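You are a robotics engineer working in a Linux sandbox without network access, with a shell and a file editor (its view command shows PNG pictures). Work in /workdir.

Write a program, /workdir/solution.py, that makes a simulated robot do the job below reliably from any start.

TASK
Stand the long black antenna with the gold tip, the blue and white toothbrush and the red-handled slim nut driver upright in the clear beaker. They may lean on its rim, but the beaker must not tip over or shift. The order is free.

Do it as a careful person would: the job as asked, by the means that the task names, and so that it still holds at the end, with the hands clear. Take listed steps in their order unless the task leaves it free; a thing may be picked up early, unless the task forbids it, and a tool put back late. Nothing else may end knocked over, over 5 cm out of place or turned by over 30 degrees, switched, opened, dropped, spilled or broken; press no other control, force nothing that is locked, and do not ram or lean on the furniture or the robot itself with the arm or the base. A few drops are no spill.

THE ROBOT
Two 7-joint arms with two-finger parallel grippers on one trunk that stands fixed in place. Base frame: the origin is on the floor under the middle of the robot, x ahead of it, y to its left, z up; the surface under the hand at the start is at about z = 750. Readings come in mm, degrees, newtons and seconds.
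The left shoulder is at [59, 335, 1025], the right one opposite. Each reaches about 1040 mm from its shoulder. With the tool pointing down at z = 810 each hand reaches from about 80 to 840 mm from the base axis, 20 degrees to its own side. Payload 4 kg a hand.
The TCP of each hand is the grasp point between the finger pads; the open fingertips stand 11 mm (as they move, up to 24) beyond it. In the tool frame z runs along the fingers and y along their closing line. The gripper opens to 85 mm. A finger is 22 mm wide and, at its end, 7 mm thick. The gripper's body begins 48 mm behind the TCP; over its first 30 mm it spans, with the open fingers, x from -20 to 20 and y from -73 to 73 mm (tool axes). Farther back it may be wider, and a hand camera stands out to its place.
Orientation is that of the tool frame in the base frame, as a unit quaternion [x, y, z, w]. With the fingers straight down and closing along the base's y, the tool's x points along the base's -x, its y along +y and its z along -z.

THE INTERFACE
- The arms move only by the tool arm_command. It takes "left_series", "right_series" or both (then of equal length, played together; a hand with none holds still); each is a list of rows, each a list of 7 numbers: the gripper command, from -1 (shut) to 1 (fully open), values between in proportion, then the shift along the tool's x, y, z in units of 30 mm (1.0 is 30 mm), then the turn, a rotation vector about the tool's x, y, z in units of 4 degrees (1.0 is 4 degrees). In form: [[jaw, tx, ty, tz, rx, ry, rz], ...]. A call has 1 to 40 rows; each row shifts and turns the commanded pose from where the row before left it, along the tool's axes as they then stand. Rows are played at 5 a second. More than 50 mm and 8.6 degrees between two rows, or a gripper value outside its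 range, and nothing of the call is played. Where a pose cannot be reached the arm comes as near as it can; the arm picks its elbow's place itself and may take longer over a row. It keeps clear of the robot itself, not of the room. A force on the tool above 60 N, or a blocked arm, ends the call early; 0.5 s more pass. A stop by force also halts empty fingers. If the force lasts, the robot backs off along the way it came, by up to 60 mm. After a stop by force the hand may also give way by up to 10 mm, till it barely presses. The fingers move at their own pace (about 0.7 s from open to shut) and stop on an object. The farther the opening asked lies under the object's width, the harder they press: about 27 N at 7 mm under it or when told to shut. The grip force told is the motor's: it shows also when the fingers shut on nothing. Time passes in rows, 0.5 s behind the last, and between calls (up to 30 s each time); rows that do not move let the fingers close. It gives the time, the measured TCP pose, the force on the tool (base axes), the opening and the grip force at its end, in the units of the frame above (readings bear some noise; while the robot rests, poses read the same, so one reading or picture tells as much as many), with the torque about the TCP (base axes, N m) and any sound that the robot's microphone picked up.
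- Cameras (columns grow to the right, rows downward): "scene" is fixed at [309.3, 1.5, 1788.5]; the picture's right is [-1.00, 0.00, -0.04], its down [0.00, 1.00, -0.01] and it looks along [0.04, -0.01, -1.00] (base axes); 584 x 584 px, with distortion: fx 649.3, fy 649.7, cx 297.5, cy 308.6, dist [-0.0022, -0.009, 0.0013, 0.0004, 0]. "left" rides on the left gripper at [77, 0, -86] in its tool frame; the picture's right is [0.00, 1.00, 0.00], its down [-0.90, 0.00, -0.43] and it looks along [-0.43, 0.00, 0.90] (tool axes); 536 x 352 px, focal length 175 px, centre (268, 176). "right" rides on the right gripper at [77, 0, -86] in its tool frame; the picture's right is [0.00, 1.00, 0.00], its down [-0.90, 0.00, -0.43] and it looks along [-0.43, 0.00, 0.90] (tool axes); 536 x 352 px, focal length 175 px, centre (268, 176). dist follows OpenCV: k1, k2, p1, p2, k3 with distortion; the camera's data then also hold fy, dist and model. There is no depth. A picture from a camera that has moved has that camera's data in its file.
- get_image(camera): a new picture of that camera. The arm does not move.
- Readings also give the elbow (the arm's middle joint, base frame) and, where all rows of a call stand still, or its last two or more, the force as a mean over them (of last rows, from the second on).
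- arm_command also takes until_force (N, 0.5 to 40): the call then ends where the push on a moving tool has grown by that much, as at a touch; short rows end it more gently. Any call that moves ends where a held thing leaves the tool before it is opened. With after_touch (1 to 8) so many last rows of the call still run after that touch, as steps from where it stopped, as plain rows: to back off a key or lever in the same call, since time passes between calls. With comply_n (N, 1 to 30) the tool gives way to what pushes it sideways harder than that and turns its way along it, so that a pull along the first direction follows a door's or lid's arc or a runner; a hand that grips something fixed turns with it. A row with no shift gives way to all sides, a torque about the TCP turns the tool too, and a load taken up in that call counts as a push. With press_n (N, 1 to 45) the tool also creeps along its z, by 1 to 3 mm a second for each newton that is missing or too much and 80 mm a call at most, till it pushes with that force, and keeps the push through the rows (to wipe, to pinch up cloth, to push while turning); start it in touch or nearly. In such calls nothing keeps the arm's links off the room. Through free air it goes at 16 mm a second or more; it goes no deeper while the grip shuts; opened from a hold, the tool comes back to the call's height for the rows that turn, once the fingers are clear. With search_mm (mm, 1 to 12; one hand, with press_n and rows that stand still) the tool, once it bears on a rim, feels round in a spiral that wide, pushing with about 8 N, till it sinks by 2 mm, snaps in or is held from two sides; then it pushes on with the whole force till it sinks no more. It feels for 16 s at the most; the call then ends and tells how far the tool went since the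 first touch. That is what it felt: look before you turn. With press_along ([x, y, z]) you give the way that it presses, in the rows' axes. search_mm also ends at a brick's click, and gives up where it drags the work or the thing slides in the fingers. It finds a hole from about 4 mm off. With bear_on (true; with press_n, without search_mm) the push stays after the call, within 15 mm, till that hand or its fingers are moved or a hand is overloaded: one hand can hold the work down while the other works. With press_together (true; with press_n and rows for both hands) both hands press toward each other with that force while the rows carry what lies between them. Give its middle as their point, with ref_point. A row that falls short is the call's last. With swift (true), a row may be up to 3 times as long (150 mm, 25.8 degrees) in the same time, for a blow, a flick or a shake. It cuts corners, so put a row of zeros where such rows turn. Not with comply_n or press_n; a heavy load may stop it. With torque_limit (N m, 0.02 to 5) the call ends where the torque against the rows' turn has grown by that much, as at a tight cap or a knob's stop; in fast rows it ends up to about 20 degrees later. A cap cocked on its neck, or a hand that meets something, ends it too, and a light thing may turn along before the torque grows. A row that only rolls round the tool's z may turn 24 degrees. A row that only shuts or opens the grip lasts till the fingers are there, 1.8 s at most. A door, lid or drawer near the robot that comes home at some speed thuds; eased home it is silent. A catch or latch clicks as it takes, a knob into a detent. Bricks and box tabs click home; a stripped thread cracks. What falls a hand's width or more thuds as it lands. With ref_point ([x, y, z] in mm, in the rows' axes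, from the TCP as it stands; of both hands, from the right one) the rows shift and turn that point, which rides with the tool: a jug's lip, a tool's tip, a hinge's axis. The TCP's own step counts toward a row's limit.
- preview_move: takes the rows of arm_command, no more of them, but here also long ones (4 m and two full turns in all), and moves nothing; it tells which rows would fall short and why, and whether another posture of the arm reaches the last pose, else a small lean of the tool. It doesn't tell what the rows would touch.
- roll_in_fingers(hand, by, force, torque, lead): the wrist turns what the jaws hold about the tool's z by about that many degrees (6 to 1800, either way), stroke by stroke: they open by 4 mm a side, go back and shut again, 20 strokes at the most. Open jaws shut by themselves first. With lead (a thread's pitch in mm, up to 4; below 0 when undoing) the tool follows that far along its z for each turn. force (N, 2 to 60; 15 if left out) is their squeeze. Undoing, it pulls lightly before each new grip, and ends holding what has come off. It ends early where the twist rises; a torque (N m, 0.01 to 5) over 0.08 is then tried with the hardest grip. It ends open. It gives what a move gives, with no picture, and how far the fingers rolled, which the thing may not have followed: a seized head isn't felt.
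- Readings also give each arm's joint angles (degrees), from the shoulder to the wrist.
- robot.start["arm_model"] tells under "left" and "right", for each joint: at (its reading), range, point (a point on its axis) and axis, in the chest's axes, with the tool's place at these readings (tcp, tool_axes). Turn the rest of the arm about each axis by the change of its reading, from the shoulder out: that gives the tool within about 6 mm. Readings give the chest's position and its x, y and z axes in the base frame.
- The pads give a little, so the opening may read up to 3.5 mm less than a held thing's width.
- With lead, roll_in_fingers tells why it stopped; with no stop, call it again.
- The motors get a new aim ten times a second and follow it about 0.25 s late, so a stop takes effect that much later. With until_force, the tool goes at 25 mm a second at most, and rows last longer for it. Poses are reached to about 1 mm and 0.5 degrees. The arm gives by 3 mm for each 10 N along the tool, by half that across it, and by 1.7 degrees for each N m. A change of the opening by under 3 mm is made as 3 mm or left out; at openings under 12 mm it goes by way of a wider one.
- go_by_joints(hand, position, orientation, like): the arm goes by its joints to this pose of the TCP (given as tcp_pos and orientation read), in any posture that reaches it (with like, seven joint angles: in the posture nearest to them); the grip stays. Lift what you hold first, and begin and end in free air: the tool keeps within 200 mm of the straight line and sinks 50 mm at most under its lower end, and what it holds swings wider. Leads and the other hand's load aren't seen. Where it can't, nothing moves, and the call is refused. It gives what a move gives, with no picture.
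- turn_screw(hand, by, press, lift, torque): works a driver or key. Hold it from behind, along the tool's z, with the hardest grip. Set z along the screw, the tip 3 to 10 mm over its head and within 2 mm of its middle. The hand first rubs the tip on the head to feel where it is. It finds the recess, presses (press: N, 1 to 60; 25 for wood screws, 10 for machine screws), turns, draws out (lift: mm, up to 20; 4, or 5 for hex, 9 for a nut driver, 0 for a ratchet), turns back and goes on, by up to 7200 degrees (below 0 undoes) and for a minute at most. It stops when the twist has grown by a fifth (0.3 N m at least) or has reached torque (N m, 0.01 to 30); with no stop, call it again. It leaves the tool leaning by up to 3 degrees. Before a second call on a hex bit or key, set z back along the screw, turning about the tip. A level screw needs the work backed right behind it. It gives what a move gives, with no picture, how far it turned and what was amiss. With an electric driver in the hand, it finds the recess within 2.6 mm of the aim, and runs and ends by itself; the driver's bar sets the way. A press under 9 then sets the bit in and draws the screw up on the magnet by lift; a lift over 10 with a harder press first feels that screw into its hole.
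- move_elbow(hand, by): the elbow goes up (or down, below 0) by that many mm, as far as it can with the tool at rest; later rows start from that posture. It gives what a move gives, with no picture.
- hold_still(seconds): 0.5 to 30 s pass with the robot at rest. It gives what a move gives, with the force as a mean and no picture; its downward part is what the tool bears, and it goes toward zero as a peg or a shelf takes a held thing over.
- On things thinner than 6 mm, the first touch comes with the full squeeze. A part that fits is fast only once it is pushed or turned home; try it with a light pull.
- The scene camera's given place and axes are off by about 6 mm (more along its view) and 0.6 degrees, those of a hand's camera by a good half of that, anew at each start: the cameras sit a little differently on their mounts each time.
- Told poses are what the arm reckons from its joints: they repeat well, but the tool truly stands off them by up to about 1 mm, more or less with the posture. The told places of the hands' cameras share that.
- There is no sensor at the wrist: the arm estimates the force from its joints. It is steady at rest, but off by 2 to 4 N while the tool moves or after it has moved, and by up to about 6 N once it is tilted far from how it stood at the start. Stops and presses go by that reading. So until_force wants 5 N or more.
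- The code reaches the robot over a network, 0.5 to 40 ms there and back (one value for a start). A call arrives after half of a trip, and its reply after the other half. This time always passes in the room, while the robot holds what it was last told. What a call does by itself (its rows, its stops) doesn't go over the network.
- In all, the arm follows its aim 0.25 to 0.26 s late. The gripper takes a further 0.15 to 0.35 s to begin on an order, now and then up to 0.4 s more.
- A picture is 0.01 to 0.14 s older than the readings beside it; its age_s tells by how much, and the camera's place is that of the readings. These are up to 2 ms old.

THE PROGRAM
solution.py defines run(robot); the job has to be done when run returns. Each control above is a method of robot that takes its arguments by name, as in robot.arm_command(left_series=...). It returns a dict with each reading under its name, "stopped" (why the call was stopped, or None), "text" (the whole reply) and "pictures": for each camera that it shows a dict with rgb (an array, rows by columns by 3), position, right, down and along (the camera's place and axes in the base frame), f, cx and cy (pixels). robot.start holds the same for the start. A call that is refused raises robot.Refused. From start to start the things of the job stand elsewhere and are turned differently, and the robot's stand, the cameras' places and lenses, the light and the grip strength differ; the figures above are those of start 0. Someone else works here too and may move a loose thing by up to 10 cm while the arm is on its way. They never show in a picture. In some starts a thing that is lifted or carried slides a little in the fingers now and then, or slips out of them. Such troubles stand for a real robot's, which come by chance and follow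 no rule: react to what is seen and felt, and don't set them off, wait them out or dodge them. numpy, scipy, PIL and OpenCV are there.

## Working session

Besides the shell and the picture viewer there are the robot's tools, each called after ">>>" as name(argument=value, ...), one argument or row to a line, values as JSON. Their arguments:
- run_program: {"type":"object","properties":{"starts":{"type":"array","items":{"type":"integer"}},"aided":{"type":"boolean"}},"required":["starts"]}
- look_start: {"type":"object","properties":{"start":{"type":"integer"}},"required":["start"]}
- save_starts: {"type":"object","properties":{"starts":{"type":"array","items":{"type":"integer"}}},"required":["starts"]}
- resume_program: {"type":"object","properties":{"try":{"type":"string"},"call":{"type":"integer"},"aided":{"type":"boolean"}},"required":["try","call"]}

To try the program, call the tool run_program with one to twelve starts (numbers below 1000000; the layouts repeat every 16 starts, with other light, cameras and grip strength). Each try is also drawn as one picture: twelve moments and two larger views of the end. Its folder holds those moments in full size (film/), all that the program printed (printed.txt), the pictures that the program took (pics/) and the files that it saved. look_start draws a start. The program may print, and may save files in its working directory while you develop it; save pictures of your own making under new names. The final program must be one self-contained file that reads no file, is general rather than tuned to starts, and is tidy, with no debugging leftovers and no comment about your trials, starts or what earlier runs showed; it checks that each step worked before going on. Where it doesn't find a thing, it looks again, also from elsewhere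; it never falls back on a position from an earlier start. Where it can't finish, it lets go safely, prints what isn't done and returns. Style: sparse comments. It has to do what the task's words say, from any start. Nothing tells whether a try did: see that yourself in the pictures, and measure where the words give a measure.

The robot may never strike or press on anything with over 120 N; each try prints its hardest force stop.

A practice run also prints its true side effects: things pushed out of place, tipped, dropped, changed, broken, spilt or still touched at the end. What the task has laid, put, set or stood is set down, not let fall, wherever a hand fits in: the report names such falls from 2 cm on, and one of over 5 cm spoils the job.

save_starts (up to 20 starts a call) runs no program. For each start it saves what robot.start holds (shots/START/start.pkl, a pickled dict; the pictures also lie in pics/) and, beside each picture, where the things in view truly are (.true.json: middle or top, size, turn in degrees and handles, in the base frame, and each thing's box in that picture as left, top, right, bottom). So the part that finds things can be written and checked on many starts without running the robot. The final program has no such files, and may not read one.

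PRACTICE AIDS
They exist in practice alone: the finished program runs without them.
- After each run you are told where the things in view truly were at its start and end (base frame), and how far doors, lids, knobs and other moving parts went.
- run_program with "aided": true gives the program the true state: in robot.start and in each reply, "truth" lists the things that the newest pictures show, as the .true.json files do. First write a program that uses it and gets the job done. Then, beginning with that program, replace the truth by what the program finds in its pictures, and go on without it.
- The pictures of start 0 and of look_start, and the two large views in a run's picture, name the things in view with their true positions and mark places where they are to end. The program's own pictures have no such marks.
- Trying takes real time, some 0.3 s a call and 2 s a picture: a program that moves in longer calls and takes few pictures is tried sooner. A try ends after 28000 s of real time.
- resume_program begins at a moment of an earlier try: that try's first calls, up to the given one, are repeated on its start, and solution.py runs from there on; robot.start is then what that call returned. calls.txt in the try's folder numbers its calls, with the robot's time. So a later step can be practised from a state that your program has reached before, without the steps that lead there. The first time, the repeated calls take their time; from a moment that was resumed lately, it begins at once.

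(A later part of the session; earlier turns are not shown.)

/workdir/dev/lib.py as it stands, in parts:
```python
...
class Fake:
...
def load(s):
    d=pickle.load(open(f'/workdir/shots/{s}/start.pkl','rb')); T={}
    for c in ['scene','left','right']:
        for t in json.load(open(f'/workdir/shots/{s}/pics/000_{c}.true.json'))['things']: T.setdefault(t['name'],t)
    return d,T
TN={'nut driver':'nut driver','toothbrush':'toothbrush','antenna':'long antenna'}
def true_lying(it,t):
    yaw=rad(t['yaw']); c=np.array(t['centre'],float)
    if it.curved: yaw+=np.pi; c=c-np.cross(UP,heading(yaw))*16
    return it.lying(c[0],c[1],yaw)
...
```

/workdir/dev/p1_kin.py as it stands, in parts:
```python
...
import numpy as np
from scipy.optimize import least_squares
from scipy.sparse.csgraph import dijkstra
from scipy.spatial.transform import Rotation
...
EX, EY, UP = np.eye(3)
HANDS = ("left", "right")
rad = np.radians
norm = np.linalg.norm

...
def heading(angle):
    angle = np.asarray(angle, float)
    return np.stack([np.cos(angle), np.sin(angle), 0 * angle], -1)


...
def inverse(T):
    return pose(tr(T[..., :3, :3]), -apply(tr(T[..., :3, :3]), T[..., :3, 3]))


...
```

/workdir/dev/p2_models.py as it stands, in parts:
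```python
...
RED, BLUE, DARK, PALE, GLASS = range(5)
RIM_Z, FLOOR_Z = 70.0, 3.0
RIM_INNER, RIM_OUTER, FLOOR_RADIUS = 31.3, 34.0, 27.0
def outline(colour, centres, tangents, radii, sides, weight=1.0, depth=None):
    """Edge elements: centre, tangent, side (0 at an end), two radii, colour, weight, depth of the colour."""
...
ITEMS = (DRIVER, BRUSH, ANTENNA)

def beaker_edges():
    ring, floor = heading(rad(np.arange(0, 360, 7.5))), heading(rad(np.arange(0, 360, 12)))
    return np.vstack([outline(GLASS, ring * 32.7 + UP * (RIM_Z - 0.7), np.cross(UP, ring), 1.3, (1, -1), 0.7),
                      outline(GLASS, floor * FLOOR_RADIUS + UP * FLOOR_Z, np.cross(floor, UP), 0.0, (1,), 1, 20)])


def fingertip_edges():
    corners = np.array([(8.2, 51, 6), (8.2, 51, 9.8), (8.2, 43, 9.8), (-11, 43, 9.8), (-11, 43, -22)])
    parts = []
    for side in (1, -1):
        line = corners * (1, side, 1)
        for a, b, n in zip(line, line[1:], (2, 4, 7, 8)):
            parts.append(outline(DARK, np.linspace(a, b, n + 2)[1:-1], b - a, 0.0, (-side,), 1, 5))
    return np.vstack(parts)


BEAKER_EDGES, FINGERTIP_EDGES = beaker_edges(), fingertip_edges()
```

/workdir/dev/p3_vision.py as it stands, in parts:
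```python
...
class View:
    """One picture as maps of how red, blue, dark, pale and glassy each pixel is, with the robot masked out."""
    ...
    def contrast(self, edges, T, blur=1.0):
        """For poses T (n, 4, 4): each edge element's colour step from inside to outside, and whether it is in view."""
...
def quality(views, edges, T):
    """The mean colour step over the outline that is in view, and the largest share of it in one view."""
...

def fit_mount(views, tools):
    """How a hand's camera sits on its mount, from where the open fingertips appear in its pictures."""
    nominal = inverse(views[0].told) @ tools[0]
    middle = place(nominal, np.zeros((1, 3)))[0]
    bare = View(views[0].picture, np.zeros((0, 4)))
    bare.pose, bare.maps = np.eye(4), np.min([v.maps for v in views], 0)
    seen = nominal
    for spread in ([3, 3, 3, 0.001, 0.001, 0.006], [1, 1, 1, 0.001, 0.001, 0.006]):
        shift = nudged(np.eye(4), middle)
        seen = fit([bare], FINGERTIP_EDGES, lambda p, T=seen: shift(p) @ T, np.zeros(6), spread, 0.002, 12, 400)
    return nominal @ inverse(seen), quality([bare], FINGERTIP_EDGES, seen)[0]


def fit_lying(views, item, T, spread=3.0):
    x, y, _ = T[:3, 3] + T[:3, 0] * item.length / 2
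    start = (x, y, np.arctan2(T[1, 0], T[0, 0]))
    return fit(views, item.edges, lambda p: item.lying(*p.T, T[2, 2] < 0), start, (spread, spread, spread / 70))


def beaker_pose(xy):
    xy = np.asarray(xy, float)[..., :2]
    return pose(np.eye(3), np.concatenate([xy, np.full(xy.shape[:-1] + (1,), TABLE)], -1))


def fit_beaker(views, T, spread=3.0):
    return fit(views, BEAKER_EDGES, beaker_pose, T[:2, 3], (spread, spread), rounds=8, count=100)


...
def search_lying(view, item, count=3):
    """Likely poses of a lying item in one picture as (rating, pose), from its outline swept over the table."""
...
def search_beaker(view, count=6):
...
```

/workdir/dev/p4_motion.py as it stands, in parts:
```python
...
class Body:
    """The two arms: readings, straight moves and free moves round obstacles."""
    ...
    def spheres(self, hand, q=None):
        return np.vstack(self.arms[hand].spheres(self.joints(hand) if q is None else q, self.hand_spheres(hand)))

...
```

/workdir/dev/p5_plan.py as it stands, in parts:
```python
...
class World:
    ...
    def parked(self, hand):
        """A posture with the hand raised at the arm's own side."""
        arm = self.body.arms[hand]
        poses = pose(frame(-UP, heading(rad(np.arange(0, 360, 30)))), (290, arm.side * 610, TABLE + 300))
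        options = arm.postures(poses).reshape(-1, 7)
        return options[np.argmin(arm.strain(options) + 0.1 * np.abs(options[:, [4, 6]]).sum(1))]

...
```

```bash
cd /workdir; cat dev/p4_motion.py; cat dev/p5_plan.py
```

```text
# ---------------------------------------------------------------- moving

class Trouble(Exception):
    pass


class Body:
    """The two arms: readings, straight moves and free moves round obstacles."""

    CRUISE = TABLE + 80
    MAST = np.array([(-50, 0, z, 60) for z in range(800, 1700, 60)], float)

    def __init__(self, robot):
        self.robot, self.reading = robot, robot.start
        self.arms = {h: Arm(robot.start, h) for h in HANDS}
        self.opening = {h: 85.0 for h in HANDS}
        self.load = {h: np.zeros((0, 4)) for h in HANDS}
        self.rng = np.random.default_rng(1)

    def tool(self, hand):
        R = Rotation.from_quat(self.reading[hand + "_orientation"]).as_matrix()
        return pose(R, self.reading[hand + "_tcp_pos"])

    def joints(self, hand):
        return rad(self.reading[hand + "_joint angles"])

    def width(self, hand):
        return self.reading[hand + "_grip_width"]

    def hand_spheres(self, hand):
        return np.vstack([gripper_spheres(np.clip(self.width(hand), 0, 85)), self.load[hand]])

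    def spheres(self, hand, q=None):
        return np.vstack(self.arms[hand].spheres(self.joints(hand) if q is None else q, self.hand_spheres(hand)))

    def play(self, hand, poses, openings=None, **options):
        rows, last = [], self.tool(hand)
        if openings is None:
            openings = [self.opening[hand]] * len(poses)
        for T, opening in zip(poses, openings):
            step = inverse(last) @ T
            rows.append([float(v) for v in (opening / 42.5 - 1, *step[:3, 3] / 30,
                                            *np.degrees(rotvec(step[:3, :3])) / 4)])
            last = T
        self.reading = self.robot.arm_command(**{hand + "_series": rows}, **options)
        self.opening[hand] = openings[-1]
        return self.reading["stopped"]

    def line(self, hand, goal, step=20.0, swing=5.0, about=(0, 0, 0), **options):
        """Straight move of the tool's point `about`, eased at both ends; tells why it stopped early, if it did."""
        pivot = pose(np.eye(3), about)
        A, B = self.tool(hand) @ pivot, goal @ pivot
        angle = np.degrees(norm(rotvec(A[:3, :3].T @ B[:3, :3])))
        n = int(np.clip(np.ceil(1.3 * max(norm(B[:3, 3] - A[:3, 3]) / step, angle / swing)), 1, 38))
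        t = np.arange(1, n + 1) / n
        t = 0.5 * t + 0.5 * (3 - 2 * t) * t * t
        return self.play(hand, list(between(A, B, t) @ inverse(pivot)) + [goal], **options)

    def miss(self, hand, goal):
        error = inverse(self.tool(hand)) @ goal
        return norm(error[:3, 3]) + 100 * norm(rotvec(error[:3, :3]))

    def grip(self, hand, *openings):
        self.play(hand, [self.tool(hand)] * len(openings), openings)

    def rest(self, seconds):
        self.reading = self.robot.hold_still(seconds=seconds)

    def room(self, hand, q, things, other, hand_spheres, floor=CRUISE):
        """Clearance in mm, beyond the safety margins, of postures q."""
        arm = self.arms[hand]
        links, tool = arm.spheres(q, hand_spheres)
        both = np.concatenate([links, tool], -2)
        x, y, z, r = np.moveaxis(both, -1, 0)
        low = np.concatenate([np.full(links.shape[-2], max(floor, TABLE + 35)), np.full(len(hand_spheres), floor)])
        bounds = np.minimum.reduce([z - r - low - np.clip(-y - 600, 0, 150), x - r + 200, 1050 - x, 900 - np.abs(y)])
        column = np.array([(*arm.point[0, :2], z, 55) for z in range(780, 1060, 50)])
        own = norm(tool[..., None, :3] - links[..., None, :5, :3], axis=-1) - tool[..., None, 3] - 58
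        return np.minimum.reduce([bounds.min(-1), gaps(both, np.vstack([other, self.MAST])) - 30, gaps(both, things),
                                  gaps(both[..., 10:, :], column) - 25, own.min((-1, -2)) - 25])

    def other(self, hand, q=None):
        name = HANDS[1 - HANDS.index(hand)]
        column = [(*self.arms[name].point[0, :2], z, 55) for z in range(780, 1060, 50)]
        return np.vstack([self.spheres(name, q), column])

    def choose(self, hand, paths, cost, things, shape, other, extra=None, since=None, stay=False):
        """The cheapest of the paths (n, m, 4, 4) as (cost, index, joints along it), or None.

        A path is entered from free air in any posture, or with `stay` in the posture `since`."""
        if not len(paths):
            return None
        arm = self.arms[hand]
        since = self.joints(hand) if since is None else since
        if stay:
            Q = np.broadcast_to(since, (len(paths), 7))
            Q = np.stack([Q, arm.refine(Q, paths[:, -1], 6)[0]], 1)[:, None]
        else:
            Q = np.stack([arm.postures(paths[:, k]) for k in (0, -1)], 2)
        total = arm.strain(Q).max(-1) + cost[:, None] + 0.12 * norm(Q[:, :, 0] - since, axis=-1)
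        total += np.maximum(0, np.abs(Q[:, :, 1] - Q[:, :, 0]).max(-1) - 0.6) * 4
        order = np.argsort(total, axis=None)[:1200]
        order = order[np.isfinite(total.flat[order])]
        best = None
        for chunk in np.array_split(order, len(order) // 60 + 1):
            if not len(chunk) or (best and best[0] <= total.flat[chunk[0]]):
                break
            i, j = np.unravel_index(chunk, total.shape)
            q, track, score = Q[i, j, 0], [], total[i, j]
            for k in range(paths.shape[1]):
                q, error = arm.refine(q, paths[i, k])
                airborne = k == 0 and not stay
                room = self.room(hand, q, things if airborne else things[:0], other, shape, self.CRUISE * airborne)
                score = np.where((error < 0.2) & (room > 2) & (arm.margin(q) > rad(4)), score, np.inf)
                track.append(q)
            if extra:
                score = score + extra(i, q)
            k = np.argmin(score)
            if np.isfinite(score[k]) and (not best or score[k] < best[0]):
                best = score[k], i[k], np.array(track)[:, k]
        return best

    def route(self, hand, goal, things):
        """Joint waypoints to the goal, through a random roadmap where the direct way is barred."""
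        arm, start = self.arms[hand], self.joints(hand)
        other, shape = self.other(hand), self.hand_spheres(hand)
        ends = self.room(hand, np.array([start, goal]), things, other, shape)
        weight = np.array([1.5, 1.5, 1.2, 1.2, 0.8, 0.8, 0.5])

        def free(a, b):
            q = np.linspace(a, b, int(norm((b - a) * weight) / 0.03) + 3)
            near = np.stack([norm((q - end) * weight, axis=1) for end in (start, goal)], 1)
            need = np.minimum(12, (np.minimum(ends, 12) - 1 + 60 * near).min(1))
            return all((self.room(hand, q[k::4], things, other, shape) >= need[k::4]).all()
                       for k in (2, 0, 1, 3) if k < len(q))

        if free(start, goal):
            return [goal]
        for spread in (0.2, 0.45, 0.8):
            t = np.clip(self.rng.uniform(-0.15, 1.15, (500, 1)), 0, 1)
            nodes = start + t * (goal - start) + self.rng.normal(0, spread, (500, 7)) * self.rng.uniform(0.3, 1, (500, 1))
            nodes = nodes[arm.margin(nodes) > rad(5)]
            nodes = nodes[self.room(hand, nodes, things, other, shape) > 20][:150]
            nodes = np.vstack([start, goal, nodes])
            tips = arm.fk(nodes)[:, :3, 3]
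            cost = norm((nodes[:, None] - nodes) * weight, axis=-1) + norm(tips[:, None] - tips, axis=-1) / 300 + 0.1
            checked = set()
            for _ in range(250):
                length, before = dijkstra(cost, indices=0, return_predecessors=True)
                if not np.isfinite(length[1]):
                    break
                path = [1]
                while path[0] != 0:
                    path.insert(0, before[path[0]])
                for a, b in zip(path, path[1:]):
                    if (a, b) not in checked and not free(nodes[a], nodes[b]):
                        cost[a, b] = cost[b, a] = 0
                        cost[[a, b]] *= 1.01
                        break
                    checked.add((a, b))
                else:
                    return list(nodes[path[1:]])
        raise Trouble(f"no free way for the {hand} arm")

    def travel(self, hand, goal, things, keep_on=lambda: True):
        arm = self.arms[hand]
        for waypoint in self.route(hand, goal, things):
            start = self.joints(hand)
            legs = int(np.ceil(np.abs((waypoint - start) * [1.3, 1.3, 1.3, 1.3, 1, 1, 0.6]).max() / rad(40) + 1e-6))
            for q in np.linspace(start, waypoint, legs + 1)[1:]:
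                T = arm.fk(q)
                try:
                    self.reading = self.robot.go_by_joints(
                        hand=hand, position=T[:3, 3].tolist(), like=np.degrees(q).tolist(),
                        orientation=Rotation.from_matrix(T[:3, :3]).as_quat().tolist())
                except self.robot.Refused as why:
                    raise Trouble(f"the {hand} arm's move was refused: {why}")
                if self.reading["stopped"] or self.miss(hand, T) > 15:
                    raise Trouble(f"the {hand} arm stopped on its way: {self.reading['stopped']}")
                if not keep_on():
                    return


# ---------------------------------------------------------------- planning

LIFT = 95.0
SPREAD = 24.0
RELEASE = 14.0


def beaker_spheres(beaker):
    ring = heading(rad(np.arange(0, 360, 18)))
    walls = [(*(r * d + z * UP), size) for r, z, size in ((30, 66, 5.5), (23, 50, 12), (19, 16, 13)) for d in ring]
    return place_spheres(beaker, np.array(walls + [(0, 0, 36, 32)]))


def grown(spheres, by):
    return spheres + (0, 0, 0, by)


def short_of(gap, wanted, scale):
    return (np.maximum(0, wanted - gap) / scale) ** 2


def standing_pose(item, foot, lean, way, roll):
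    """In the beaker's frame: foot on the floor, leaning toward the heading `way`; at roll 0 the bend points that way."""
    u = heading(way)
    axis = u * np.sin(lean)[..., None] + UP * np.cos(lean)[..., None]
    R = frame(axis, u)[..., [2, 0, 1]] @ turn(EX, roll)
    s = item.spheres[0, 0]
    height = FLOOR_Z + s * (np.cos(lean) + np.sin(lean))
    return pose(R, np.concatenate([foot, height[..., None]], -1) - axis * s)


def wall_gap(item, T):
    s = np.arange(4, 104, 3.0)
    centre, (wide, tall) = place(T, item.centre(s)), item.radii(s).T
    k = dot(unit(centre * (1, 1, 0)), T[..., None, :3, 1]) ** 2
    gap = np.interp(centre[..., 2], (FLOOR_Z, RIM_Z), (FLOOR_RADIUS, RIM_INNER)) - norm(centre[..., :2], axis=-1)
    above = centre[..., 2] - RIM_Z
    gap = np.where(above > 0, np.hypot(np.maximum(gap, 0), above), gap)
    return (gap - np.sqrt(wide ** 2 * k + tall ** 2 * (1 - k))).min(-1)


def lean_to_rim(item, foot, way, roll, gap):
    lean = np.full(np.shape(way), rad(24))
    for step in rad(24) / 2 ** np.arange(1, 8):
        lean = lean + np.where(wall_gap(item, standing_pose(item, foot, lean, way, roll)) > gap, step, -step)
    return lean


def item_track(item, foot, way, roll, entry):
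    """The item's poses in the beaker's frame: above the rim, on the way down, and leaning just short of the rim."""
    lean = lean_to_rim(item, foot, way, roll, 1.5)
    inside = standing_pose(item, foot, lean * entry, way, roll)
    down = [shifted(inside, inside[..., :3, 0] * d) for d in (88, 66, 46, 26, 6)]
    return np.stack(down + [shifted(standing_pose(item, foot, lean, way, roll), 2 * UP)], 1), lean


def track_cost(item, track, lean, inside):
    wall = wall_gap(item, track[:, 1:5]).min(1)
    beside = gaps(place_spheres(track, item.spheres), inside).min(1)
    cost = short_of(wall, 7, 2.5) + short_of(beside, 6, 3.5) + short_of(lean, rad(12), rad(4.5))
    return np.where((wall > 2.5) & (beside > -4), cost + short_of(rad(12), lean, rad(9)), np.inf)


def free_slots(item, inside):
    """For each heading, the best foot place and entry slant among the things that are in the beaker already."""
    ways = rad(np.arange(0, 360, 15))
    way, out, aside, entry = combos(ways, np.arange(-12, 19, 3.0), [-16, -8, 0, 8, 16], [0.15, 0.5, 0.8])
    keep = np.hypot(out, aside) < FLOOR_RADIUS - item.radii(5).min() - 2.5
    way, out, aside, entry = way[keep], out[keep], aside[keep], entry[keep]
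    foot = (heading(way) * out[:, None] + heading(way + np.pi / 2) * aside[:, None])[:, :2]
    track, lean = item_track(item, foot, way, np.full(len(way), 0 if item.curved else np.pi / 2), entry)
    cost = track_cost(item, track, lean, inside) + (aside / 9) ** 2
    best = np.argmin(cost.reshape(len(ways), -1), 1) + np.arange(len(ways)) * (len(way) // len(ways))
    best = best[np.isfinite(cost[best])]
    return foot[best], way[best], entry[best], (aside[best] / 9) ** 2


def grasp_pose(item, T, s, tilt, side):
    """Fingertips on the table astride the item, the tool tilted toward the item's foot."""
    toward = -(T[:3, :3] @ item.tangent(s))
    R = frame(toward * np.sin(tilt) - UP * np.cos(tilt), side * toward)
    tip = fingertip(8.0)
    p = place(T, item.centre([s]))[0] - R @ (0, 0, tip - item.rest)
    return pose(R, (p[0], p[1], TABLE + tip * np.cos(tilt) + 11 * np.sin(tilt)))


def camera_poses(target, azimuths, elevations, distances):
    """Tool poses that show the target clear of the fingers, with each one's azimuth, elevation and distance."""
    azimuth, elevation, distance, roll = combos(azimuths, rad(elevations), distances, rad(np.arange(0, 360, 30)))
    view = -heading(azimuth) * np.cos(elevation)[:, None] - UP * np.sin(elevation)[:, None]
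    R = frame(view, heading(azimuth)) @ turn(UP, roll)
    offset = np.array([77, 0, -86]) + distance[:, None] * unit((-0.12, 0, 1))
    return pose(R, target - apply(R, offset)), azimuth, elevation, distance


class World:
    """What is known of the table, and the plans that follow from it."""

    def __init__(self, body):
        self.body = body
        self.beaker, self.lying, self.standing = None, {}, {}
        self.cells = table_grid(10, 0, (220, 1100, -950, 950))
        self.bare = np.zeros(self.cells.shape[:2], bool)

    def note_bare(self, view):
        wood, seen = view.on_plane(view.wood, self.cells)
        self.bare |= seen & (wood > 0.5)

    def clutter(self):
        """Spheres over every part of the table that has not been seen bare, apart from the job's own things."""
        taken = cv2.morphologyEx((~self.bare).astype(np.uint8), cv2.MORPH_OPEN, np.ones((2, 2), np.uint8))
        cells = self.cells[1::3, 1::3][cv2.dilate(taken, np.ones((2, 2), np.uint8))[1::3, 1::3] > 0]
        own = np.vstack([self.obstacles(), self.flat_things()]) * (1, 1, 0, 1) + (0, 0, TABLE, 0)
        cells = np.column_stack([cells + 42 * UP, np.full(len(cells), 28.0)])
        return cells[gaps(cells[:, None] - (0, 0, 42, 28), own) > 18]

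    def upright_things(self):
        return np.vstack([np.zeros((0, 4))] + [place_spheres(self.beaker @ T, i.spheres) for i, T in self.standing.items()])

    def flat_things(self, but=None):
        return np.vstack([np.zeros((0, 4))] + [place_spheres(T, i.spheres) for i, T in self.lying.items() if i is not but])

    def obstacles(self, margin=0.0):
        if self.beaker is None:
            return np.zeros((0, 4))
        return grown(np.vstack([beaker_spheres(self.beaker), self.upright_things()]), margin)

    def parked(self, hand):
        """A posture with the hand raised at the arm's own side."""
        arm = self.body.arms[hand]
        poses = pose(frame(-UP, heading(rad(np.arange(0, 360, 30)))), (290, arm.side * 610, TABLE + 300))
        options = arm.postures(poses).reshape(-1, 7)
        return options[np.argmin(arm.strain(options) + 0.1 * np.abs(options[:, [4, 6]]).sum(1))]

    def beside_parked(self, hand):
        return self.body.other(hand, self.parked(HANDS[1 - HANDS.index(hand)]))

    def clutter_cost(self, hand, shape, clutter):
        def cost(_, q):
            spheres = np.concatenate(self.body.arms[hand].spheres(q, shape[8:]), -2)
            return np.minimum(short_of(gaps(spheres, clutter), 12, 15), 6)
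        return cost

    def grasps(self, item, hand):
        """Ways for this hand to take the lying item, best first: (cost, grasp pose, its settings, joints)."""
        T, other, found = self.lying[item], self.beside_parked(hand), []
        shape = gripper_spheres(2 * item.radii(item.holds[0])[0] + SPREAD)
        solid, flat, clutter = self.obstacles(), self.flat_things(item), self.clutter()
        for settings in zip(*combos(item.holds, rad(item.tilts), [1, -1])):
            G = grasp_pose(item, T, *settings)
            path = shifted(G, np.linspace(LIFT, 0, 6)[:, None] * UP)
            gap = min(gaps(place_spheres(path, shape), solid).min(), gaps(place_spheres(G, shape), flat) + 2)
            if gap < 2:
                continue
            cost = short_of(gap, 14, 6) + abs(settings[0] - item.best_hold) / 40 + settings[1] / rad(item.tilts[-1])
            choice = self.body.choose(hand, path[None, [0, 3, 5]], np.array([cost]), solid[:0], shape, other,
                                      self.clutter_cost(hand, shape, clutter), self.parked(hand))
            if choice:
                found.append((choice[0], G, settings, choice[2]))
        return sorted(found, key=lambda g: g[0])

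    def slots(self, item):
        return free_slots(item, place_spheres(inverse(self.beaker), self.upright_things()))

    def insertion(self, item, hand, hold, slots, since, other, near=None):
        """The best way into the beaker for an item that sits in the hand at `hold`: (cost, item track, joints)."""
        k, roll = combos(np.arange(len(slots[0])), rad(np.arange(0, 360, 15)))
        if not len(k):
            return None
        foot, way, entry, cost = (a[k] for a in slots)
        track, lean = item_track(item, foot, way, roll, entry)
        upright = self.upright_things()
        cost = cost + track_cost(item, track, lean, place_spheres(inverse(self.beaker), upright))
        cost += 1.2 * (1 - np.cos(roll)) if item.curved else item.flatness * np.cos(roll) ** 2
        track = self.beaker @ track
        for other_item, T in self.lying.items():
            if other_item is not item:
                shape = place_spheres(grasp_pose(other_item, T, other_item.best_hold, 0, 1), gripper_spheres(35))
                cost += 0.5 * np.minimum(short_of(gaps(place_spheres(track[:, -1], item.spheres), shape), 35, 15), 6)
        tools = track @ inverse(hold)
        width = 2 * item.radii(item.best_hold)[0]
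        shut, open_ = gripper_spheres(width), gripper_spheres(width + RELEASE)
        away = tools[:, -1:] @ pose(np.eye(3), -UP * np.array([[0], [25], [50]]))
        solid = self.obstacles()
        gap = np.minimum(gaps(place_spheres(tools, shut), solid).min(1), gaps(place_spheres(away, open_), solid).min(1))
        low = (place_spheres(away, open_) @ (0, 0, 1, -1)).min((1, 2)) - TABLE
        cost += short_of(gap, 20, 7) + short_of(low, 50, 25)
        wait = shifted(tools[:, 0], -70 * unit(tools[:, 0, :3, 2] * (1, 1, 0)) + 15 * UP)
        keep = np.isfinite(cost) & (gap > 5) & (low > 18)
        if near is not None:
            keep &= norm(rotvec(tr(near[:3, :3]) @ tools[:, 0, :3, :3]), axis=-1) < rad(30)
            wait = np.broadcast_to(near, wait.shape)
        paths = np.stack([wait, tools[:, 0], tools[:, 4], away[:, 2], tools[:, 5]], 1)[keep]
        shape = np.vstack([shut, place_spheres(hold, item.spheres[::2])])
        choice = self.body.choose(hand, paths, cost[keep], solid, shape, other,
                                  self.clutter_cost(hand, shut, self.clutter()), since, near is not None)
        return choice and (choice[0], track[keep][choice[1]], choice[2])

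    def plan(self, item, hands=HANDS):
        """The best hand and grasp for which there is also a way into the beaker."""
        slots, best = self.slots(item), None
        options = sorted(((*g, hand) for hand in hands for g in self.grasps(item, hand)), key=lambda g: g[0])
        for cost, G, settings, joints, hand in options:
            if best and cost + 0.5 > best[0]:
                break
            way = self.insertion(item, hand, inverse(G) @ self.lying[item], slots, joints[0], self.beside_parked(hand))
            if way and (not best or cost + way[0] < best[0]):
                best = cost + way[0], hand, settings, joints[0]
        return best

    def lookout(self, hand, target, elevations, distances, other=None, azimuth_cost=None, azimuths=None):
        """Joints that point the hand's camera at the target, or None."""
        azimuths = rad(np.arange(0, 360, 15)) if azimuths is None else azimuths
        poses, azimuth, elevation, distance = camera_poses(target, azimuths, elevations, distances)
        cost = np.abs(np.degrees(elevation) - elevations[0]) / 25 + np.abs(distance - distances[0]) / 60
        if azimuth_cost:
            cost = cost + azimuth_cost(azimuth)
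        other = self.body.other(hand) if other is None else other
        shape, solid = self.body.hand_spheres(hand), self.obstacles(20)
        spheres = place_spheres(poses, shape)
        keep = (gaps(spheres, other) > 40) & (gaps(spheres, solid) > 5) & np.isfinite(cost)
        keep &= (spheres @ (0, 0, 1, -1)).min(1) > Body.CRUISE + 5
        choice = self.body.choose(hand, poses[keep, None], cost[keep], solid, shape, grown(other, 10))
        return choice and choice[2][0]
```

```bash
cd /workdir; cat dev/lib.py; cat dev/exp2.py; cat dev/exp3.py; cat /tmp/t.py; cat shots/0/pics/*scene*.true.json | head -c 2500; ls shots/0 shots/0/pics
```

```text
import pickle,json,time,glob,sys,os
for f in sorted(glob.glob('/workdir/dev/p[0-9]_*.py')): exec(compile(open(f).read(),f,'exec'))
np.set_printoptions(precision=2,suppress=True,linewidth=170)
class Fake:
    class Refused(Exception): pass
    def __init__(s,start): s.start=start
def load(s):
    d=pickle.load(open(f'/workdir/shots/{s}/start.pkl','rb')); T={}
    for c in ['scene','left','right']:
        for t in json.load(open(f'/workdir/shots/{s}/pics/000_{c}.true.json'))['things']: T.setdefault(t['name'],t)
    return d,T
TN={'nut driver':'nut driver','toothbrush':'toothbrush','antenna':'long antenna'}
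def true_lying(it,t):
    yaw=rad(t['yaw']); c=np.array(t['centre'],float)
    if it.curved: yaw+=np.pi; c=c-np.cross(UP,heading(yaw))*16
    return it.lying(c[0],c[1],yaw)
def draw(view,items,k=3,half=70,centre=None,mask=False):
    u,v=view.pixels(place(inverse(view.pose),np.array([centre]))); u,v=int(u[0]),int(v[0])
    rgb=view.picture['rgb'].copy()
    if mask: rgb[~view.visible]=rgb[~view.visible]//2+np.uint8([0,0,90])
    u=int(np.clip(u,0,rgb.shape[1]));v=int(np.clip(v,0,rgb.shape[0]))
    im=cv2.copyMakeBorder(rgb,half,half,half,half,0)[v:v+2*half,u:u+2*half]
    im=cv2.resize(im,None,fx=k,fy=k,interpolation=cv2.INTER_CUBIC)
    for e,T in items:
        T=inverse(view.pose)@T; c=place(T,e[:,:3]); al=e[:,3:6]@T[:3,:3].T; ray=unit(c); ac=unit(np.cross(al,ray))
        n=np.where(e[:,6:7]==0,np.cross(ray,ac),ac*e[:,6:7]); up=(ac@T[:3,2])**2
        r=np.where(e[:,6]==0,e[:,7],np.sqrt(e[:,7]**2*(1-up)+e[:,8]**2*up))
        for a,b in zip(*view.pixels(c+n*r[:,None])):
            if abs(a)<3000 and abs(b)<3000: cv2.circle(im,(int((a-u+half+.5)*k),int((b-v+half+.5)*k)),1,(0,255,0),-1)
    return im
def sheet(ims,n,path='/workdir/pics/a.png'):
    ims=ims+[ims[0]*0]*(-len(ims)%n)
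    cv2.imwrite(path,np.vstack([np.hstack(ims[i:i+n]) for i in range(0,len(ims),n)])[...,::-1])

import pickle
def run(robot):
    np.set_printoptions(precision=1,suppress=True,linewidth=150)
    B=Body(robot)
    g0=robot.go_by_joints
    def gj(**k):
        r=g0(**k); print('  gj',np.array(r[k['hand']+'_joint angles'])-k['like'],np.array(r[k['hand']+'_tcp_pos'])-k['position'],r['clock']); return r
    TR={t['name']:t for t in robot.start['truth']}
    shots=[]
    def snap(c,tag):
        r=robot.get_image(camera=c); shots.append((c,r['pictures'][c]))
        print(tag,[(t['name'],t['centre'],t['yaw'],t['tilt'],t['foot_top_z']) for t in r['truth'] if t['name'] in ('beaker',name)])
    bc=np.array(TR['beaker']['centre'][:2]+[TABLE])
    things=np.array([(*(bc+[0,0,40]),50)])
    def best(h,Ts):
        A=B.arms[h]; Q=A.postures(Ts); c=A.strain(Q)+0.1*norm(Q-B.joints(h),axis=-1)
        for k in np.argsort(c,axis=None)[:300]:
            i,j=np.unravel_index(k,c.shape); q,e=A.refine(Q[i,j],Ts[i])
            if e<.1 and B.room(h,q,things,B.other(h),B.hand_spheres(h))>0: print('cost',c[i,j],np.degrees(q)); return i,q
    az,ro=combos(rad([50,70,90,110,130]),rad(np.arange(0,360,30)))
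    z=-unit(heading(az)+UP*.6); R=frame(z,UP)@turn(UP,ro)
    Ts=pose(R,bc+[0,0,70]-z*260-apply(R,[77,0,-86]))
    Tobs=Ts; home=B.joints('left')*0+rad([-60,20,0,90,0,70,100])
    h='right'
    for name,L,hh,s,phi,rb,r,off in (('nut driver',155,8.7,112,-100,4,10,0),('toothbrush',190,4.5,112,140,13,6,0),('long antenna',206,4.5,110,20,14,4.5,0)):
        t=TR[name]; yaw=rad(t['yaw']); c=np.array(t['centre'][:2]+[TABLE+hh]); e=heading(yaw)
        if name=='long antenna':
            e=-e; yaw+=np.pi; Ti=pose(turn(UP,yaw),c-e*103-np.cross(UP,e)*17); gp=place(Ti,np.array([[s,2.2,0]]))[0]; tg=heading(yaw+rad(6))
        else: Ti=pose(turn(UP,yaw),c-e*L/2); gp=c+e*(s-L/2); tg=e
        a=rad(25); R=frame(-UP*np.cos(a)-tg*np.sin(a),-tg)
        p=gp-R@[-6,0,21]; p[2]=TABLE+1.5+24.4*np.cos(a)+11*np.sin(a); G=pose(R,p)
        B.grip(h,35); B.travel('left',home,things)
        i,q=best(h,shifted(G,UP*95)[None]); B.travel(h,q,things); snap(h,'pre')
        B.line(h,shifted(G,UP*4)); print('err',B.tool(h)[:3,3]-p-UP*4); B.rest(1); print('err',B.tool(h)[:3,3]-p-UP*4)
        print(B.line(h,shifted(G,-UP*6),step=1,until_force=5),B.tool(h)[:3,3]-p,B.reading[h+'_force'])
        B.line(h,G); print(B.tool(h)[:3,3]-p,B.reading[h+'_force']); snap(h,'at')
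        B.grip(h,0); print('width',B.width(h),B.reading[h+'_finger_force'],B.tool(h)[:3,3]-p,B.reading[h+'_force']); snap(h,'shut')
        hold=inverse(B.tool(h))@Ti
        B.line(h,shifted(G,UP*95)); snap(h,'lifted'); print('width',B.width(h))
        B.load[h]=place_spheres(hold,np.array([(x,0,0,10) for x in range(5,L,15)],float))
        u=heading(rad(phi)); lean=np.arctan2(31.5-r-rb-1.5,66)
        ax=UP*np.cos(lean)+u*np.sin(lean); ro=rad(np.arange(0,360,15))
        Rf=frame(ax,u)[:,[2,0,1]]@turn(EX,ro)
        F=pose(Rf,bc+u*rb+UP*5); 
        pv=pose(turn(np.cross(UP,u),-lean*.6)@Rf,bc+u*rb+UP*5)
        i,q=best(h,shifted(pv,UP*95)@inverse(hold)); B.travel(h,q,things); B.travel('left',best('left',Tobs)[1],things); snap(h,'over'); snap('left','over')
        B.line(h,shifted(pv[i],UP*10)@inverse(hold),step=10); snap('left','in')
        B.line(h,F[i]@inverse(hold),step=3,swing=1.5,about=hold[:3,3]); snap(h,'lean'); snap('left','lean')
        w=B.width(h); B.grip(h,w+5,w+10,w+15,w+20,w+25); snap('left','open'); B.load[h]=np.zeros((0,4))
        T=B.tool(h); B.line(h,shifted(T,-T[:3,2]*60),step=8); snap('left','back')
        B.rest(10); snap('left','10s')
        B.line(h,shifted(B.tool(h),UP*80))
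        things=np.vstack([things,place_spheres(F[i],np.array([(x,0,0,25) for x in range(5,L,15)],float))])
    B.rest(30); snap('left','end'); snap(h,'end')
    pickle.dump(shots,open('shots.pkl','wb'))

import pickle
def run(robot):
    B=Body(robot)
    TR={t['name']:t for t in robot.start['truth']}
    shots=[]
    bc=np.array(TR['beaker']['centre'][:2]+[TABLE])
    things=np.array([(*(bc+[0,0,40]),50)])
    def look(h,target,az,el,dist,ro,tag):
        az,ro=combos(rad(az),rad(ro))
        z=-(heading(az)*np.cos(rad(el))+UP*np.sin(rad(el))); R=frame(z,heading(az))@turn(UP,ro)
        Ts=pose(R,target-apply(R,[77,0,-86]+dist*unit([-.12,0,1])))
        b=B.choose(h,Ts[:,None],np.zeros(len(Ts)),things,B.hand_spheres(h),B.other(h))
        if b is None: return
        try: B.travel(h,b[2][0],things)
        except Trouble as e: print(e); return
        r=robot.get_image(camera=h)
        shots.append(dict(cam=h,tag=tag,pic=r['pictures'][h],reading={k:v for k,v in B.reading.items() if k not in('pictures','truth','text')},truth=[t for t in r['truth'] if t['name'] in ('beaker','nut driver','toothbrush','long antenna')]))
    allr=np.arange(0,360,20)
    for h in HANDS:
        sg=B.arms[h].side; o=HANDS[1-HANDS.index(h)]
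        B.travel(o,rad([-60,20,0,90,0,70,100 ]) if o=='left' else rad([-60,20,0,90,0,70,100]),things)
        for ro in (0,180,90): look(h,bc+UP*50,[180],90,200,[ro-20,ro,ro+20],'beaker')
        for az in (sg*60,sg*120,180): look(h,bc+UP*50,[az-15,az,az+15],50,230,allr,'beaker')
        for n in ('nut driver','toothbrush','long antenna'):
            if n in TR and (sg>0)==(TR[n]['centre'][1]>50):
                look(h,np.array(TR[n]['centre']),[TR[n]['yaw']],90,215,[90,270],n)
    pickle.dump(shots,open('shots.pkl','wb')); print(len(shots))
exec(open('/workdir/dev/lib.py').read())
for s in map(int,sys.argv[1:]):
    d,TR=load(s); B=Body(Fake(d)); W=World(B); hid=np.vstack([B.spheres(k) for k in HANDS])
    for c in ('scene','left','right'): W.note_bare(View(d['pictures'][c],hid))
    W.beaker=beaker_pose(TR['beaker']['centre']); W.lying={it:true_lying(it,TR[TN[it.name]]) for it in ITEMS}
    line=f'{s:2d}'; t=time.time()
    for it in ITEMS:
        p=W.plan(it)
        if not p: line+=f' | {it.name} NONE {[len(W.grasps(it,h)) for h in HANDS]}'; continue
        c,h,st,q=p; G=grasp_pose(it,W.lying[it],*st); hold=inverse(G)@W.lying[it]
        c2,track,J=W.insertion(it,h,hold,W.slots(it),q,W.beside_parked(h))
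        F=track[-1]; tool=F@inverse(hold); ax=F[:3,0]
        W.standing[it]=inverse(W.beaker)@shifted(F,-2*UP); del W.lying[it]
        line+=f' | {h[0]} {c-c2:.1f}+{c2:.1f} s{st[0]} a{np.degrees(st[1]):.0f} {"dn" if st[2]>0 else "up"} lean{np.degrees(np.arccos(ax[2])):.0f}@{np.degrees(np.arctan2(ax[1],ax[0])):.0f} from{np.degrees(np.arctan2(-tool[1,2],-tool[0,2])):.0f} b{np.degrees(np.arccos(-tool[2,2])):.0f}'
    print(line,f'{time.time()-t:.0f}s')
{"time_s": 0.0, "things": [{"name": "toothbrush", "centre": [336.0, 83.0, 758.0], "size": [190.0, 15.0, 17.0], "yaw": -79.0, "tilt": 0, "foot_top_z": [750.0, 767.0], "handles": [[329.0, 120.0, 754.0]], "box": [289, 310, 319, 427]}, {"name": "beaker", "centre": [333.0, -63.0, 785.0], "size": [68.0, 66.0, 70.0], "yaw": 81.0, "tilt": 0, "foot_top_z": [750.0, 820.0], "box": [281, 251, 326, 298]}, {"name": "nut driver", "centre": [517.0, -124.0, 759.0], "size": [155.0, 20.0, 17.0], "yaw": -83.0, "tilt": 0, "foot_top_z": [750.0, 767.0], "box": [180, 192, 202, 289]}, {"name": "long antenna", "centre": [619.0, 91.0, 755.0], "size": [206.0, 43.0, 13.0], "yaw": 97.0, "tilt": 0, "foot_top_z": [748.0, 761.0], "box": [109, 314, 147, 438]}, {"name": "front right bare motor", "centre": [612.0, -284.0, 771.0], "moves": "turns", "axis": [0.0, 0.0, 1.0], "pivot": [612.0, -284.0, 766.0], "now": -0.0, "shut_open": [0.0, 360.0]}, {"name": "second head strap link", "centre": [683.0, -119.0, 762.0], "moves": "turns", "axis": [0.0, 0.0, 1.0], "pivot": [697.0, -129.0, 762.0], "now": -0.0, "shut_open": [-60.0, 60.0], "box": [75, 236, 98, 252]}, {"name": "third head strap link", "centre": [670.0, -90.0, 762.0], "moves": "turns", "axis": [0.0, 0.0, 1.0], "pivot": [669.0, -107.0, 762.0], "now": -0.0, "shut_open": [-60.0, 60.0], "box": [90, 251, 100, 274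]}, {"name": "first head strap link", "centre": [709.0, -134.0, 762.0], "moves": "turns", "axis": [0.0, 0.0, 1.0], "pivot": [720.0, -139.0, 762.0], "now": -0.0, "shut_open": [-60.0, 60.0], "box": [61, 230, 80, 238]}, {"name": "fourth head strap link", "centre": [691.0, -64.0, 762.0], "moves": "turns", "axis": [0.0, 0.0, 1.0], "pivot": [673.0, -72.0, 762.0], "now": -0.0, "shut_open": [-60.0, 60.0], "box": [67, 272, 96, 284]}, {"name": "spiral cable wrap", "centre": [708.0, -102.0, 756.0], "size": [47.0, 12.0, 12.0], "yaw": 112.0, "tilt": 0, "foot_top_z": [750.0, 762.0], "box": [64, 240, 81, 269]}, {"name": "sponge", "centre": [340.0, -380.0, 766.0], "corners": [[308.0, -424.0, 753.0], [392.0, -393.0, 753.0], [372.0, -337.0, 767.0], [287.0, -367.0, 779.0]], "top_z": 782.0, "box": [265, 45, 333, 108]}, {"name": "rear right bare motor", "centre": [754.0, -238.0, 771.0], "moves": "turns", "axis": [0.0, 0.0, 1.0], "pivot": [754.0, -238.0, 766.0], "now": -0.0, "shut_open": [0.0, 360.0], "box": [31, 161, 51, 179]}, {"name": "bare quadcopter", "centre": [715.0, -338.0, 780.0], "size": [199.0, 203.0, 59.0], "yaw": -162.0, "tilt": 0, "foot_top_z":shots/0:
pics
start.pkl

shots/0/pics:
000_left.json
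000_left.png
000_left.true.json
000_right.json
000_right.png
000_right.true.json
000_scene.json
000_scene.png
000_scene.true.json
```

View /workdir/start0/pics/000_scene.png

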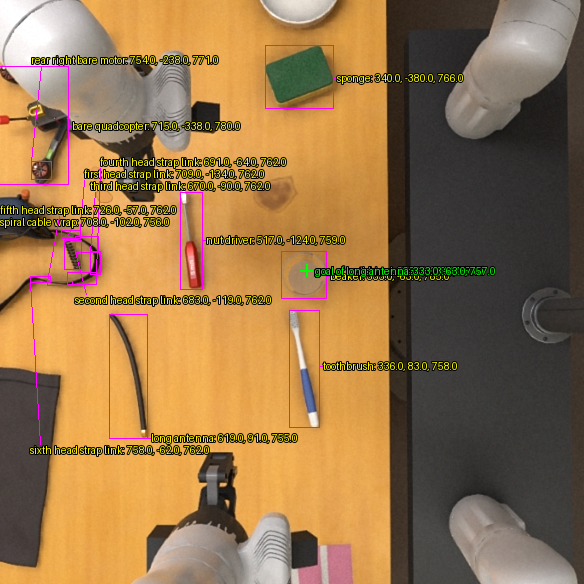

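```bash
cd /workdir; python - <<'E'
import re
p='dev/p1_kin.py'; s=open(p).read()
s=s.replace("from scipy.optimize import least_squares\n","")
s=s.replace('HANDS = ("left", "right")\n','HANDS = ("left", "right")\nOTHER = {"left": "right", "right": "left"}\n')
open(p,'w').write(s)

p='dev/p4_motion.py'; s=open(p).read()
s=s.replace("        name = HANDS[1 - HANDS.index(hand)]\n","        name = OTHER[hand]\n")
open(p,'w').write(s)

p='dev/p5_plan.py'; s=open(p).read()
s=s.replace("self.parked(HANDS[1 - HANDS.index(hand)])","self.parked(OTHER[hand])")
open(p,'w').write(s)

p='dev/p2_models.py'; s=open(p).read()
a=s.index("def beaker_edges():"); b=s.index("def fingertip_edges():")
s=s[:a]+'''class Beaker:
    name = "beaker"

    def __init__(self):
        ring, floor = heading(rad(np.arange(0, 360, 7.5))), heading(rad(np.arange(0, 360, 12)))
        self.edges = np.vstack([
            outline(GLASS, ring * 32.7 + UP * (RIM_Z - 0.7), np.cross(UP, ring), 1.3, (1, -1), 0.7),
            outline(GLASS, floor * FLOOR_RADIUS + UP * FLOOR_Z, np.cross(floor, UP), 0.0, (1,), 1, 20)])

    def middle(self, T):
        return T[..., :3, 3] + 45 * UP


'''+s[b:]
s=s.replace("BEAKER_EDGES, FINGERTIP_EDGES = beaker_edges(), fingertip_edges()","BEAKER, FINGERTIP_EDGES = Beaker(), fingertip_edges()")
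open(p,'w').write(s)

p='dev/p3_vision.py'; s=open(p).read()
s=s.replace("BEAKER_EDGES","BEAKER.edges")
s=s.replace('''def fit_mount(views, tools):''','''def fit_mount(views, tool):''').replace("inverse(views[0].told) @ tools[0]","inverse(views[-1].told) @ tool")
s+='''

def search(view, thing):
    return search_beaker(view) if thing is BEAKER else search_lying(view, thing)


def refit(views, thing, T, spread=3.0):
    return fit_beaker(views, T, spread) if thing is BEAKER else fit_lying(views, thing, T, spread)


def leads(views, thing):
    """Where on the table the thing may be, best first, by how well all the views agree."""
    ranked = []
    for _, T in sorted((lead for view in views for lead in search(view, thing)), key=lambda lead: -lead[0]):
        if all(norm(thing.middle(T) - thing.middle(seen)) > 25 for _, seen in ranked):
            step, share = np.transpose([quality([v], thing.edges, refit([v], thing, T, 5)) for v in views])
            ranked.append((step @ share / (share.sum() + 0.4), T))
    return sorted(ranked, key=lambda lead: -lead[0])


def evenness(view, thing, T):
    """The colour step along the weakest part of the thing's main outline."""
    step, seen = view.contrast(thing.edges, T[None])
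    main = seen[0] & (thing.edges[:, 10] >= 0.7)
    return np.quantile(step[0, main], 0.15) if main.sum() > 8 else 0.0
'''
open(p,'w').write(s)
E
cat > /tmp/t2.py <<'E'
exec(open('/workdir/dev/lib.py').read())
for s in map(int,sys.argv[1:]):
    d,TR=load(s); B=Body(Fake(d)); hid=np.vstack([B.spheres(k) for k in HANDS])
    V=[View(d['pictures'][c],hid) for c in ('scene','left','right')]
    t=time.time(); line=f'{s:3d}'
    for th in (BEAKER,)+ITEMS:
        true=beaker_pose(TR['beaker']['centre']) if th is BEAKER else true_lying(th,TR[TN[th.name]])
        L=leads(V,th)
        line+=' | '+' '.join(f"{r:.2f}{'*' if norm(th.middle(T)-th.middle(true))<25 else ' '}" for r,T in L[:3])
    print(line,f'{time.time()-t:.0f}s',flush=True)
E
export OMP_NUM_THREADS=1; (python /tmp/t2.py 0 1 2 3 4 5 6 7 16 33 50 67 84 101 118 135 > /tmp/o1 & python /tmp/t2.py 8 9 10 11 12 13 14 15 152 169 186 203 220 237 254 271 > /tmp/o2; wait); cat /tmp/o1 /tmp/o2
```

```text
  0 | 0.56* 0.29  0.26  | 0.50* 0.20  0.10  | 0.59* 0.04  | 0.71* 0.62  0.60  11s
  1 | 0.54* 0.24  0.22  | 0.53* 0.25  0.25  | 0.59* 0.15  0.06  | 0.73* 0.62  0.60  11s
  2 | 0.46* 0.29  0.28  | 0.52* 0.25  0.13  | 0.54  0.54* 0.13  | 0.58* 0.51* 0.41  11s
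  3 | 0.36* 0.28  0.28  | 0.52* 0.27  0.25  | 0.48* 0.09  0.05  | 0.75* 0.58  -0.01  11s
  4 | 0.43* 0.43  0.26  | 0.52* 0.52  0.26  | 0.47* 0.18  0.16  | 0.73* 0.73  0.57  12s
  5 | 0.42* 0.26  0.24  | 0.50* 0.23  0.20  | 0.39* 0.12  0.06  | 0.66* 0.57  0.28  12s
  6 | 0.44* 0.32  0.21  | 0.56* 0.25  0.10  | 0.58* | 0.73* 0.61  0.21  11s
  7 | 0.51* 0.30  0.26  | 0.52* 0.22  0.12  | 0.54* 0.08  | 0.71* 0.58  0.58  10s
 16 | 0.52* 0.24  0.23  | 0.50* 0.24  0.12  | 0.59  0.59* 0.17  | 0.67* 0.25  0.18  10s
 33 | 0.48* 0.31  0.30  | 0.46* 0.23  0.11  | 0.52* 0.17  0.09  | 0.65* 0.65  11s
 50 | 0.40* 0.34  0.27  | 0.46* 0.17  0.12  | 0.52* 0.14  0.00  | 0.60* 0.60* 0.48  11s
 67 | 0.42* 0.24  0.23  | 0.47* 0.26  0.11  | 0.56* 0.17  0.14  | 0.75* 0.64  0.62  12s
 84 | 0.41* 0.31  0.26  | 0.52* 0.23  0.13  | 0.55* 0.23  0.16  | 0.72* 0.56  0.27  11s
101 | 0.43* 0.24  0.18  | 0.43* 0.21  0.18  | 0.34* 0.11  0.06  | 0.59* 0.59* 11s
118 | 0.40* 0.26  0.25  | 0.53* 0.28  0.12  | 0.55* 0.15  0.15  | 0.72* 0.27  0.22  11s
135 | 0.56* 0.29  0.25  | 0.51* 0.23  0.09  | 0.55* 0.37  0.00  | 0.69* 0.69* 0.57  10s
  8 | 0.40* 0.22  0.22  | 0.48* 0.28  0.05  | 0.51* 0.11  0.08  | 0.71* 0.65  0.26  11s
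  9 | 0.33* 0.23  0.22  | 0.54* 0.26  0.15  | 0.45* 0.11  0.08  | 0.72* 0.61  0.23  11s
 10 | 0.42* 0.24  0.20  | 0.52* 0.21  0.14  | 0.50* 0.16  0.00  | 0.58* 0.45  0.22  11s
 11 | 0.42* 0.26  0.25  | 0.53* 0.11  0.10  | 0.59* 0.14  | 0.70* 0.60  0.30  11s
 12 | 0.51* 0.27  0.24  | 0.49* 0.21  0.10  | 0.60* 0.18  0.07  | 0.75  0.75* 0.58  12s
 13 | 0.52* 0.25  0.24  | 0.51* 0.26  0.21  | 0.52* 0.52* 0.16  | 0.64* 0.62  0.57  12s
 14 | 0.37* 0.27  0.22  | 0.46* 0.18  0.14  | 0.50* 0.15  0.04  | 0.70* 0.67  0.59  11s
 15 | 0.53* 0.25  0.23  | 0.56* 0.25  0.20  | 0.60* 0.15  0.09  | 0.73* 0.63  0.58  11s
152 | 0.44* 0.27  0.27  | 0.50* 0.22  0.12  | 0.57* 0.21  0.17  | 0.70* 0.61* 0.22  11s
169 | 0.38* 0.32  0.30  | 0.54* 0.25  0.12  | 0.54* 0.18  0.10  | 0.73* 0.73  0.62  12s
186 | 0.42* 0.34  0.26  | 0.54* 0.17  0.17  | 0.54* 0.14  0.06  | 0.60* 0.60  0.46  12s
203 | 0.44* 0.23  0.19  | 0.54* 0.15  0.13  | 0.42* 0.20  0.10  | 0.65* 0.56  0.28  11s
220 | 0.37* 0.28  0.21  | 0.43* 0.24  0.05  | 0.35* 0.12  0.08  | 0.56* 0.56  0.33  11s
237 | 0.44* 0.26  0.22  | 0.49* 0.20  0.15  | 0.47* 0.15  0.14  | 0.59* 0.26  0.18  10s
254 | 0.51* 0.32  0.26  | 0.53* 0.25  0.12  | 0.53* 0.12  0.11  | 0.74* 0.62  0.22  10s
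271 | 0.48* 0.33  0.24  | 0.50* 0.19  0.07  | 0.54* 0.15  0.11  | 0.65* 0.56  0.53  10s
```

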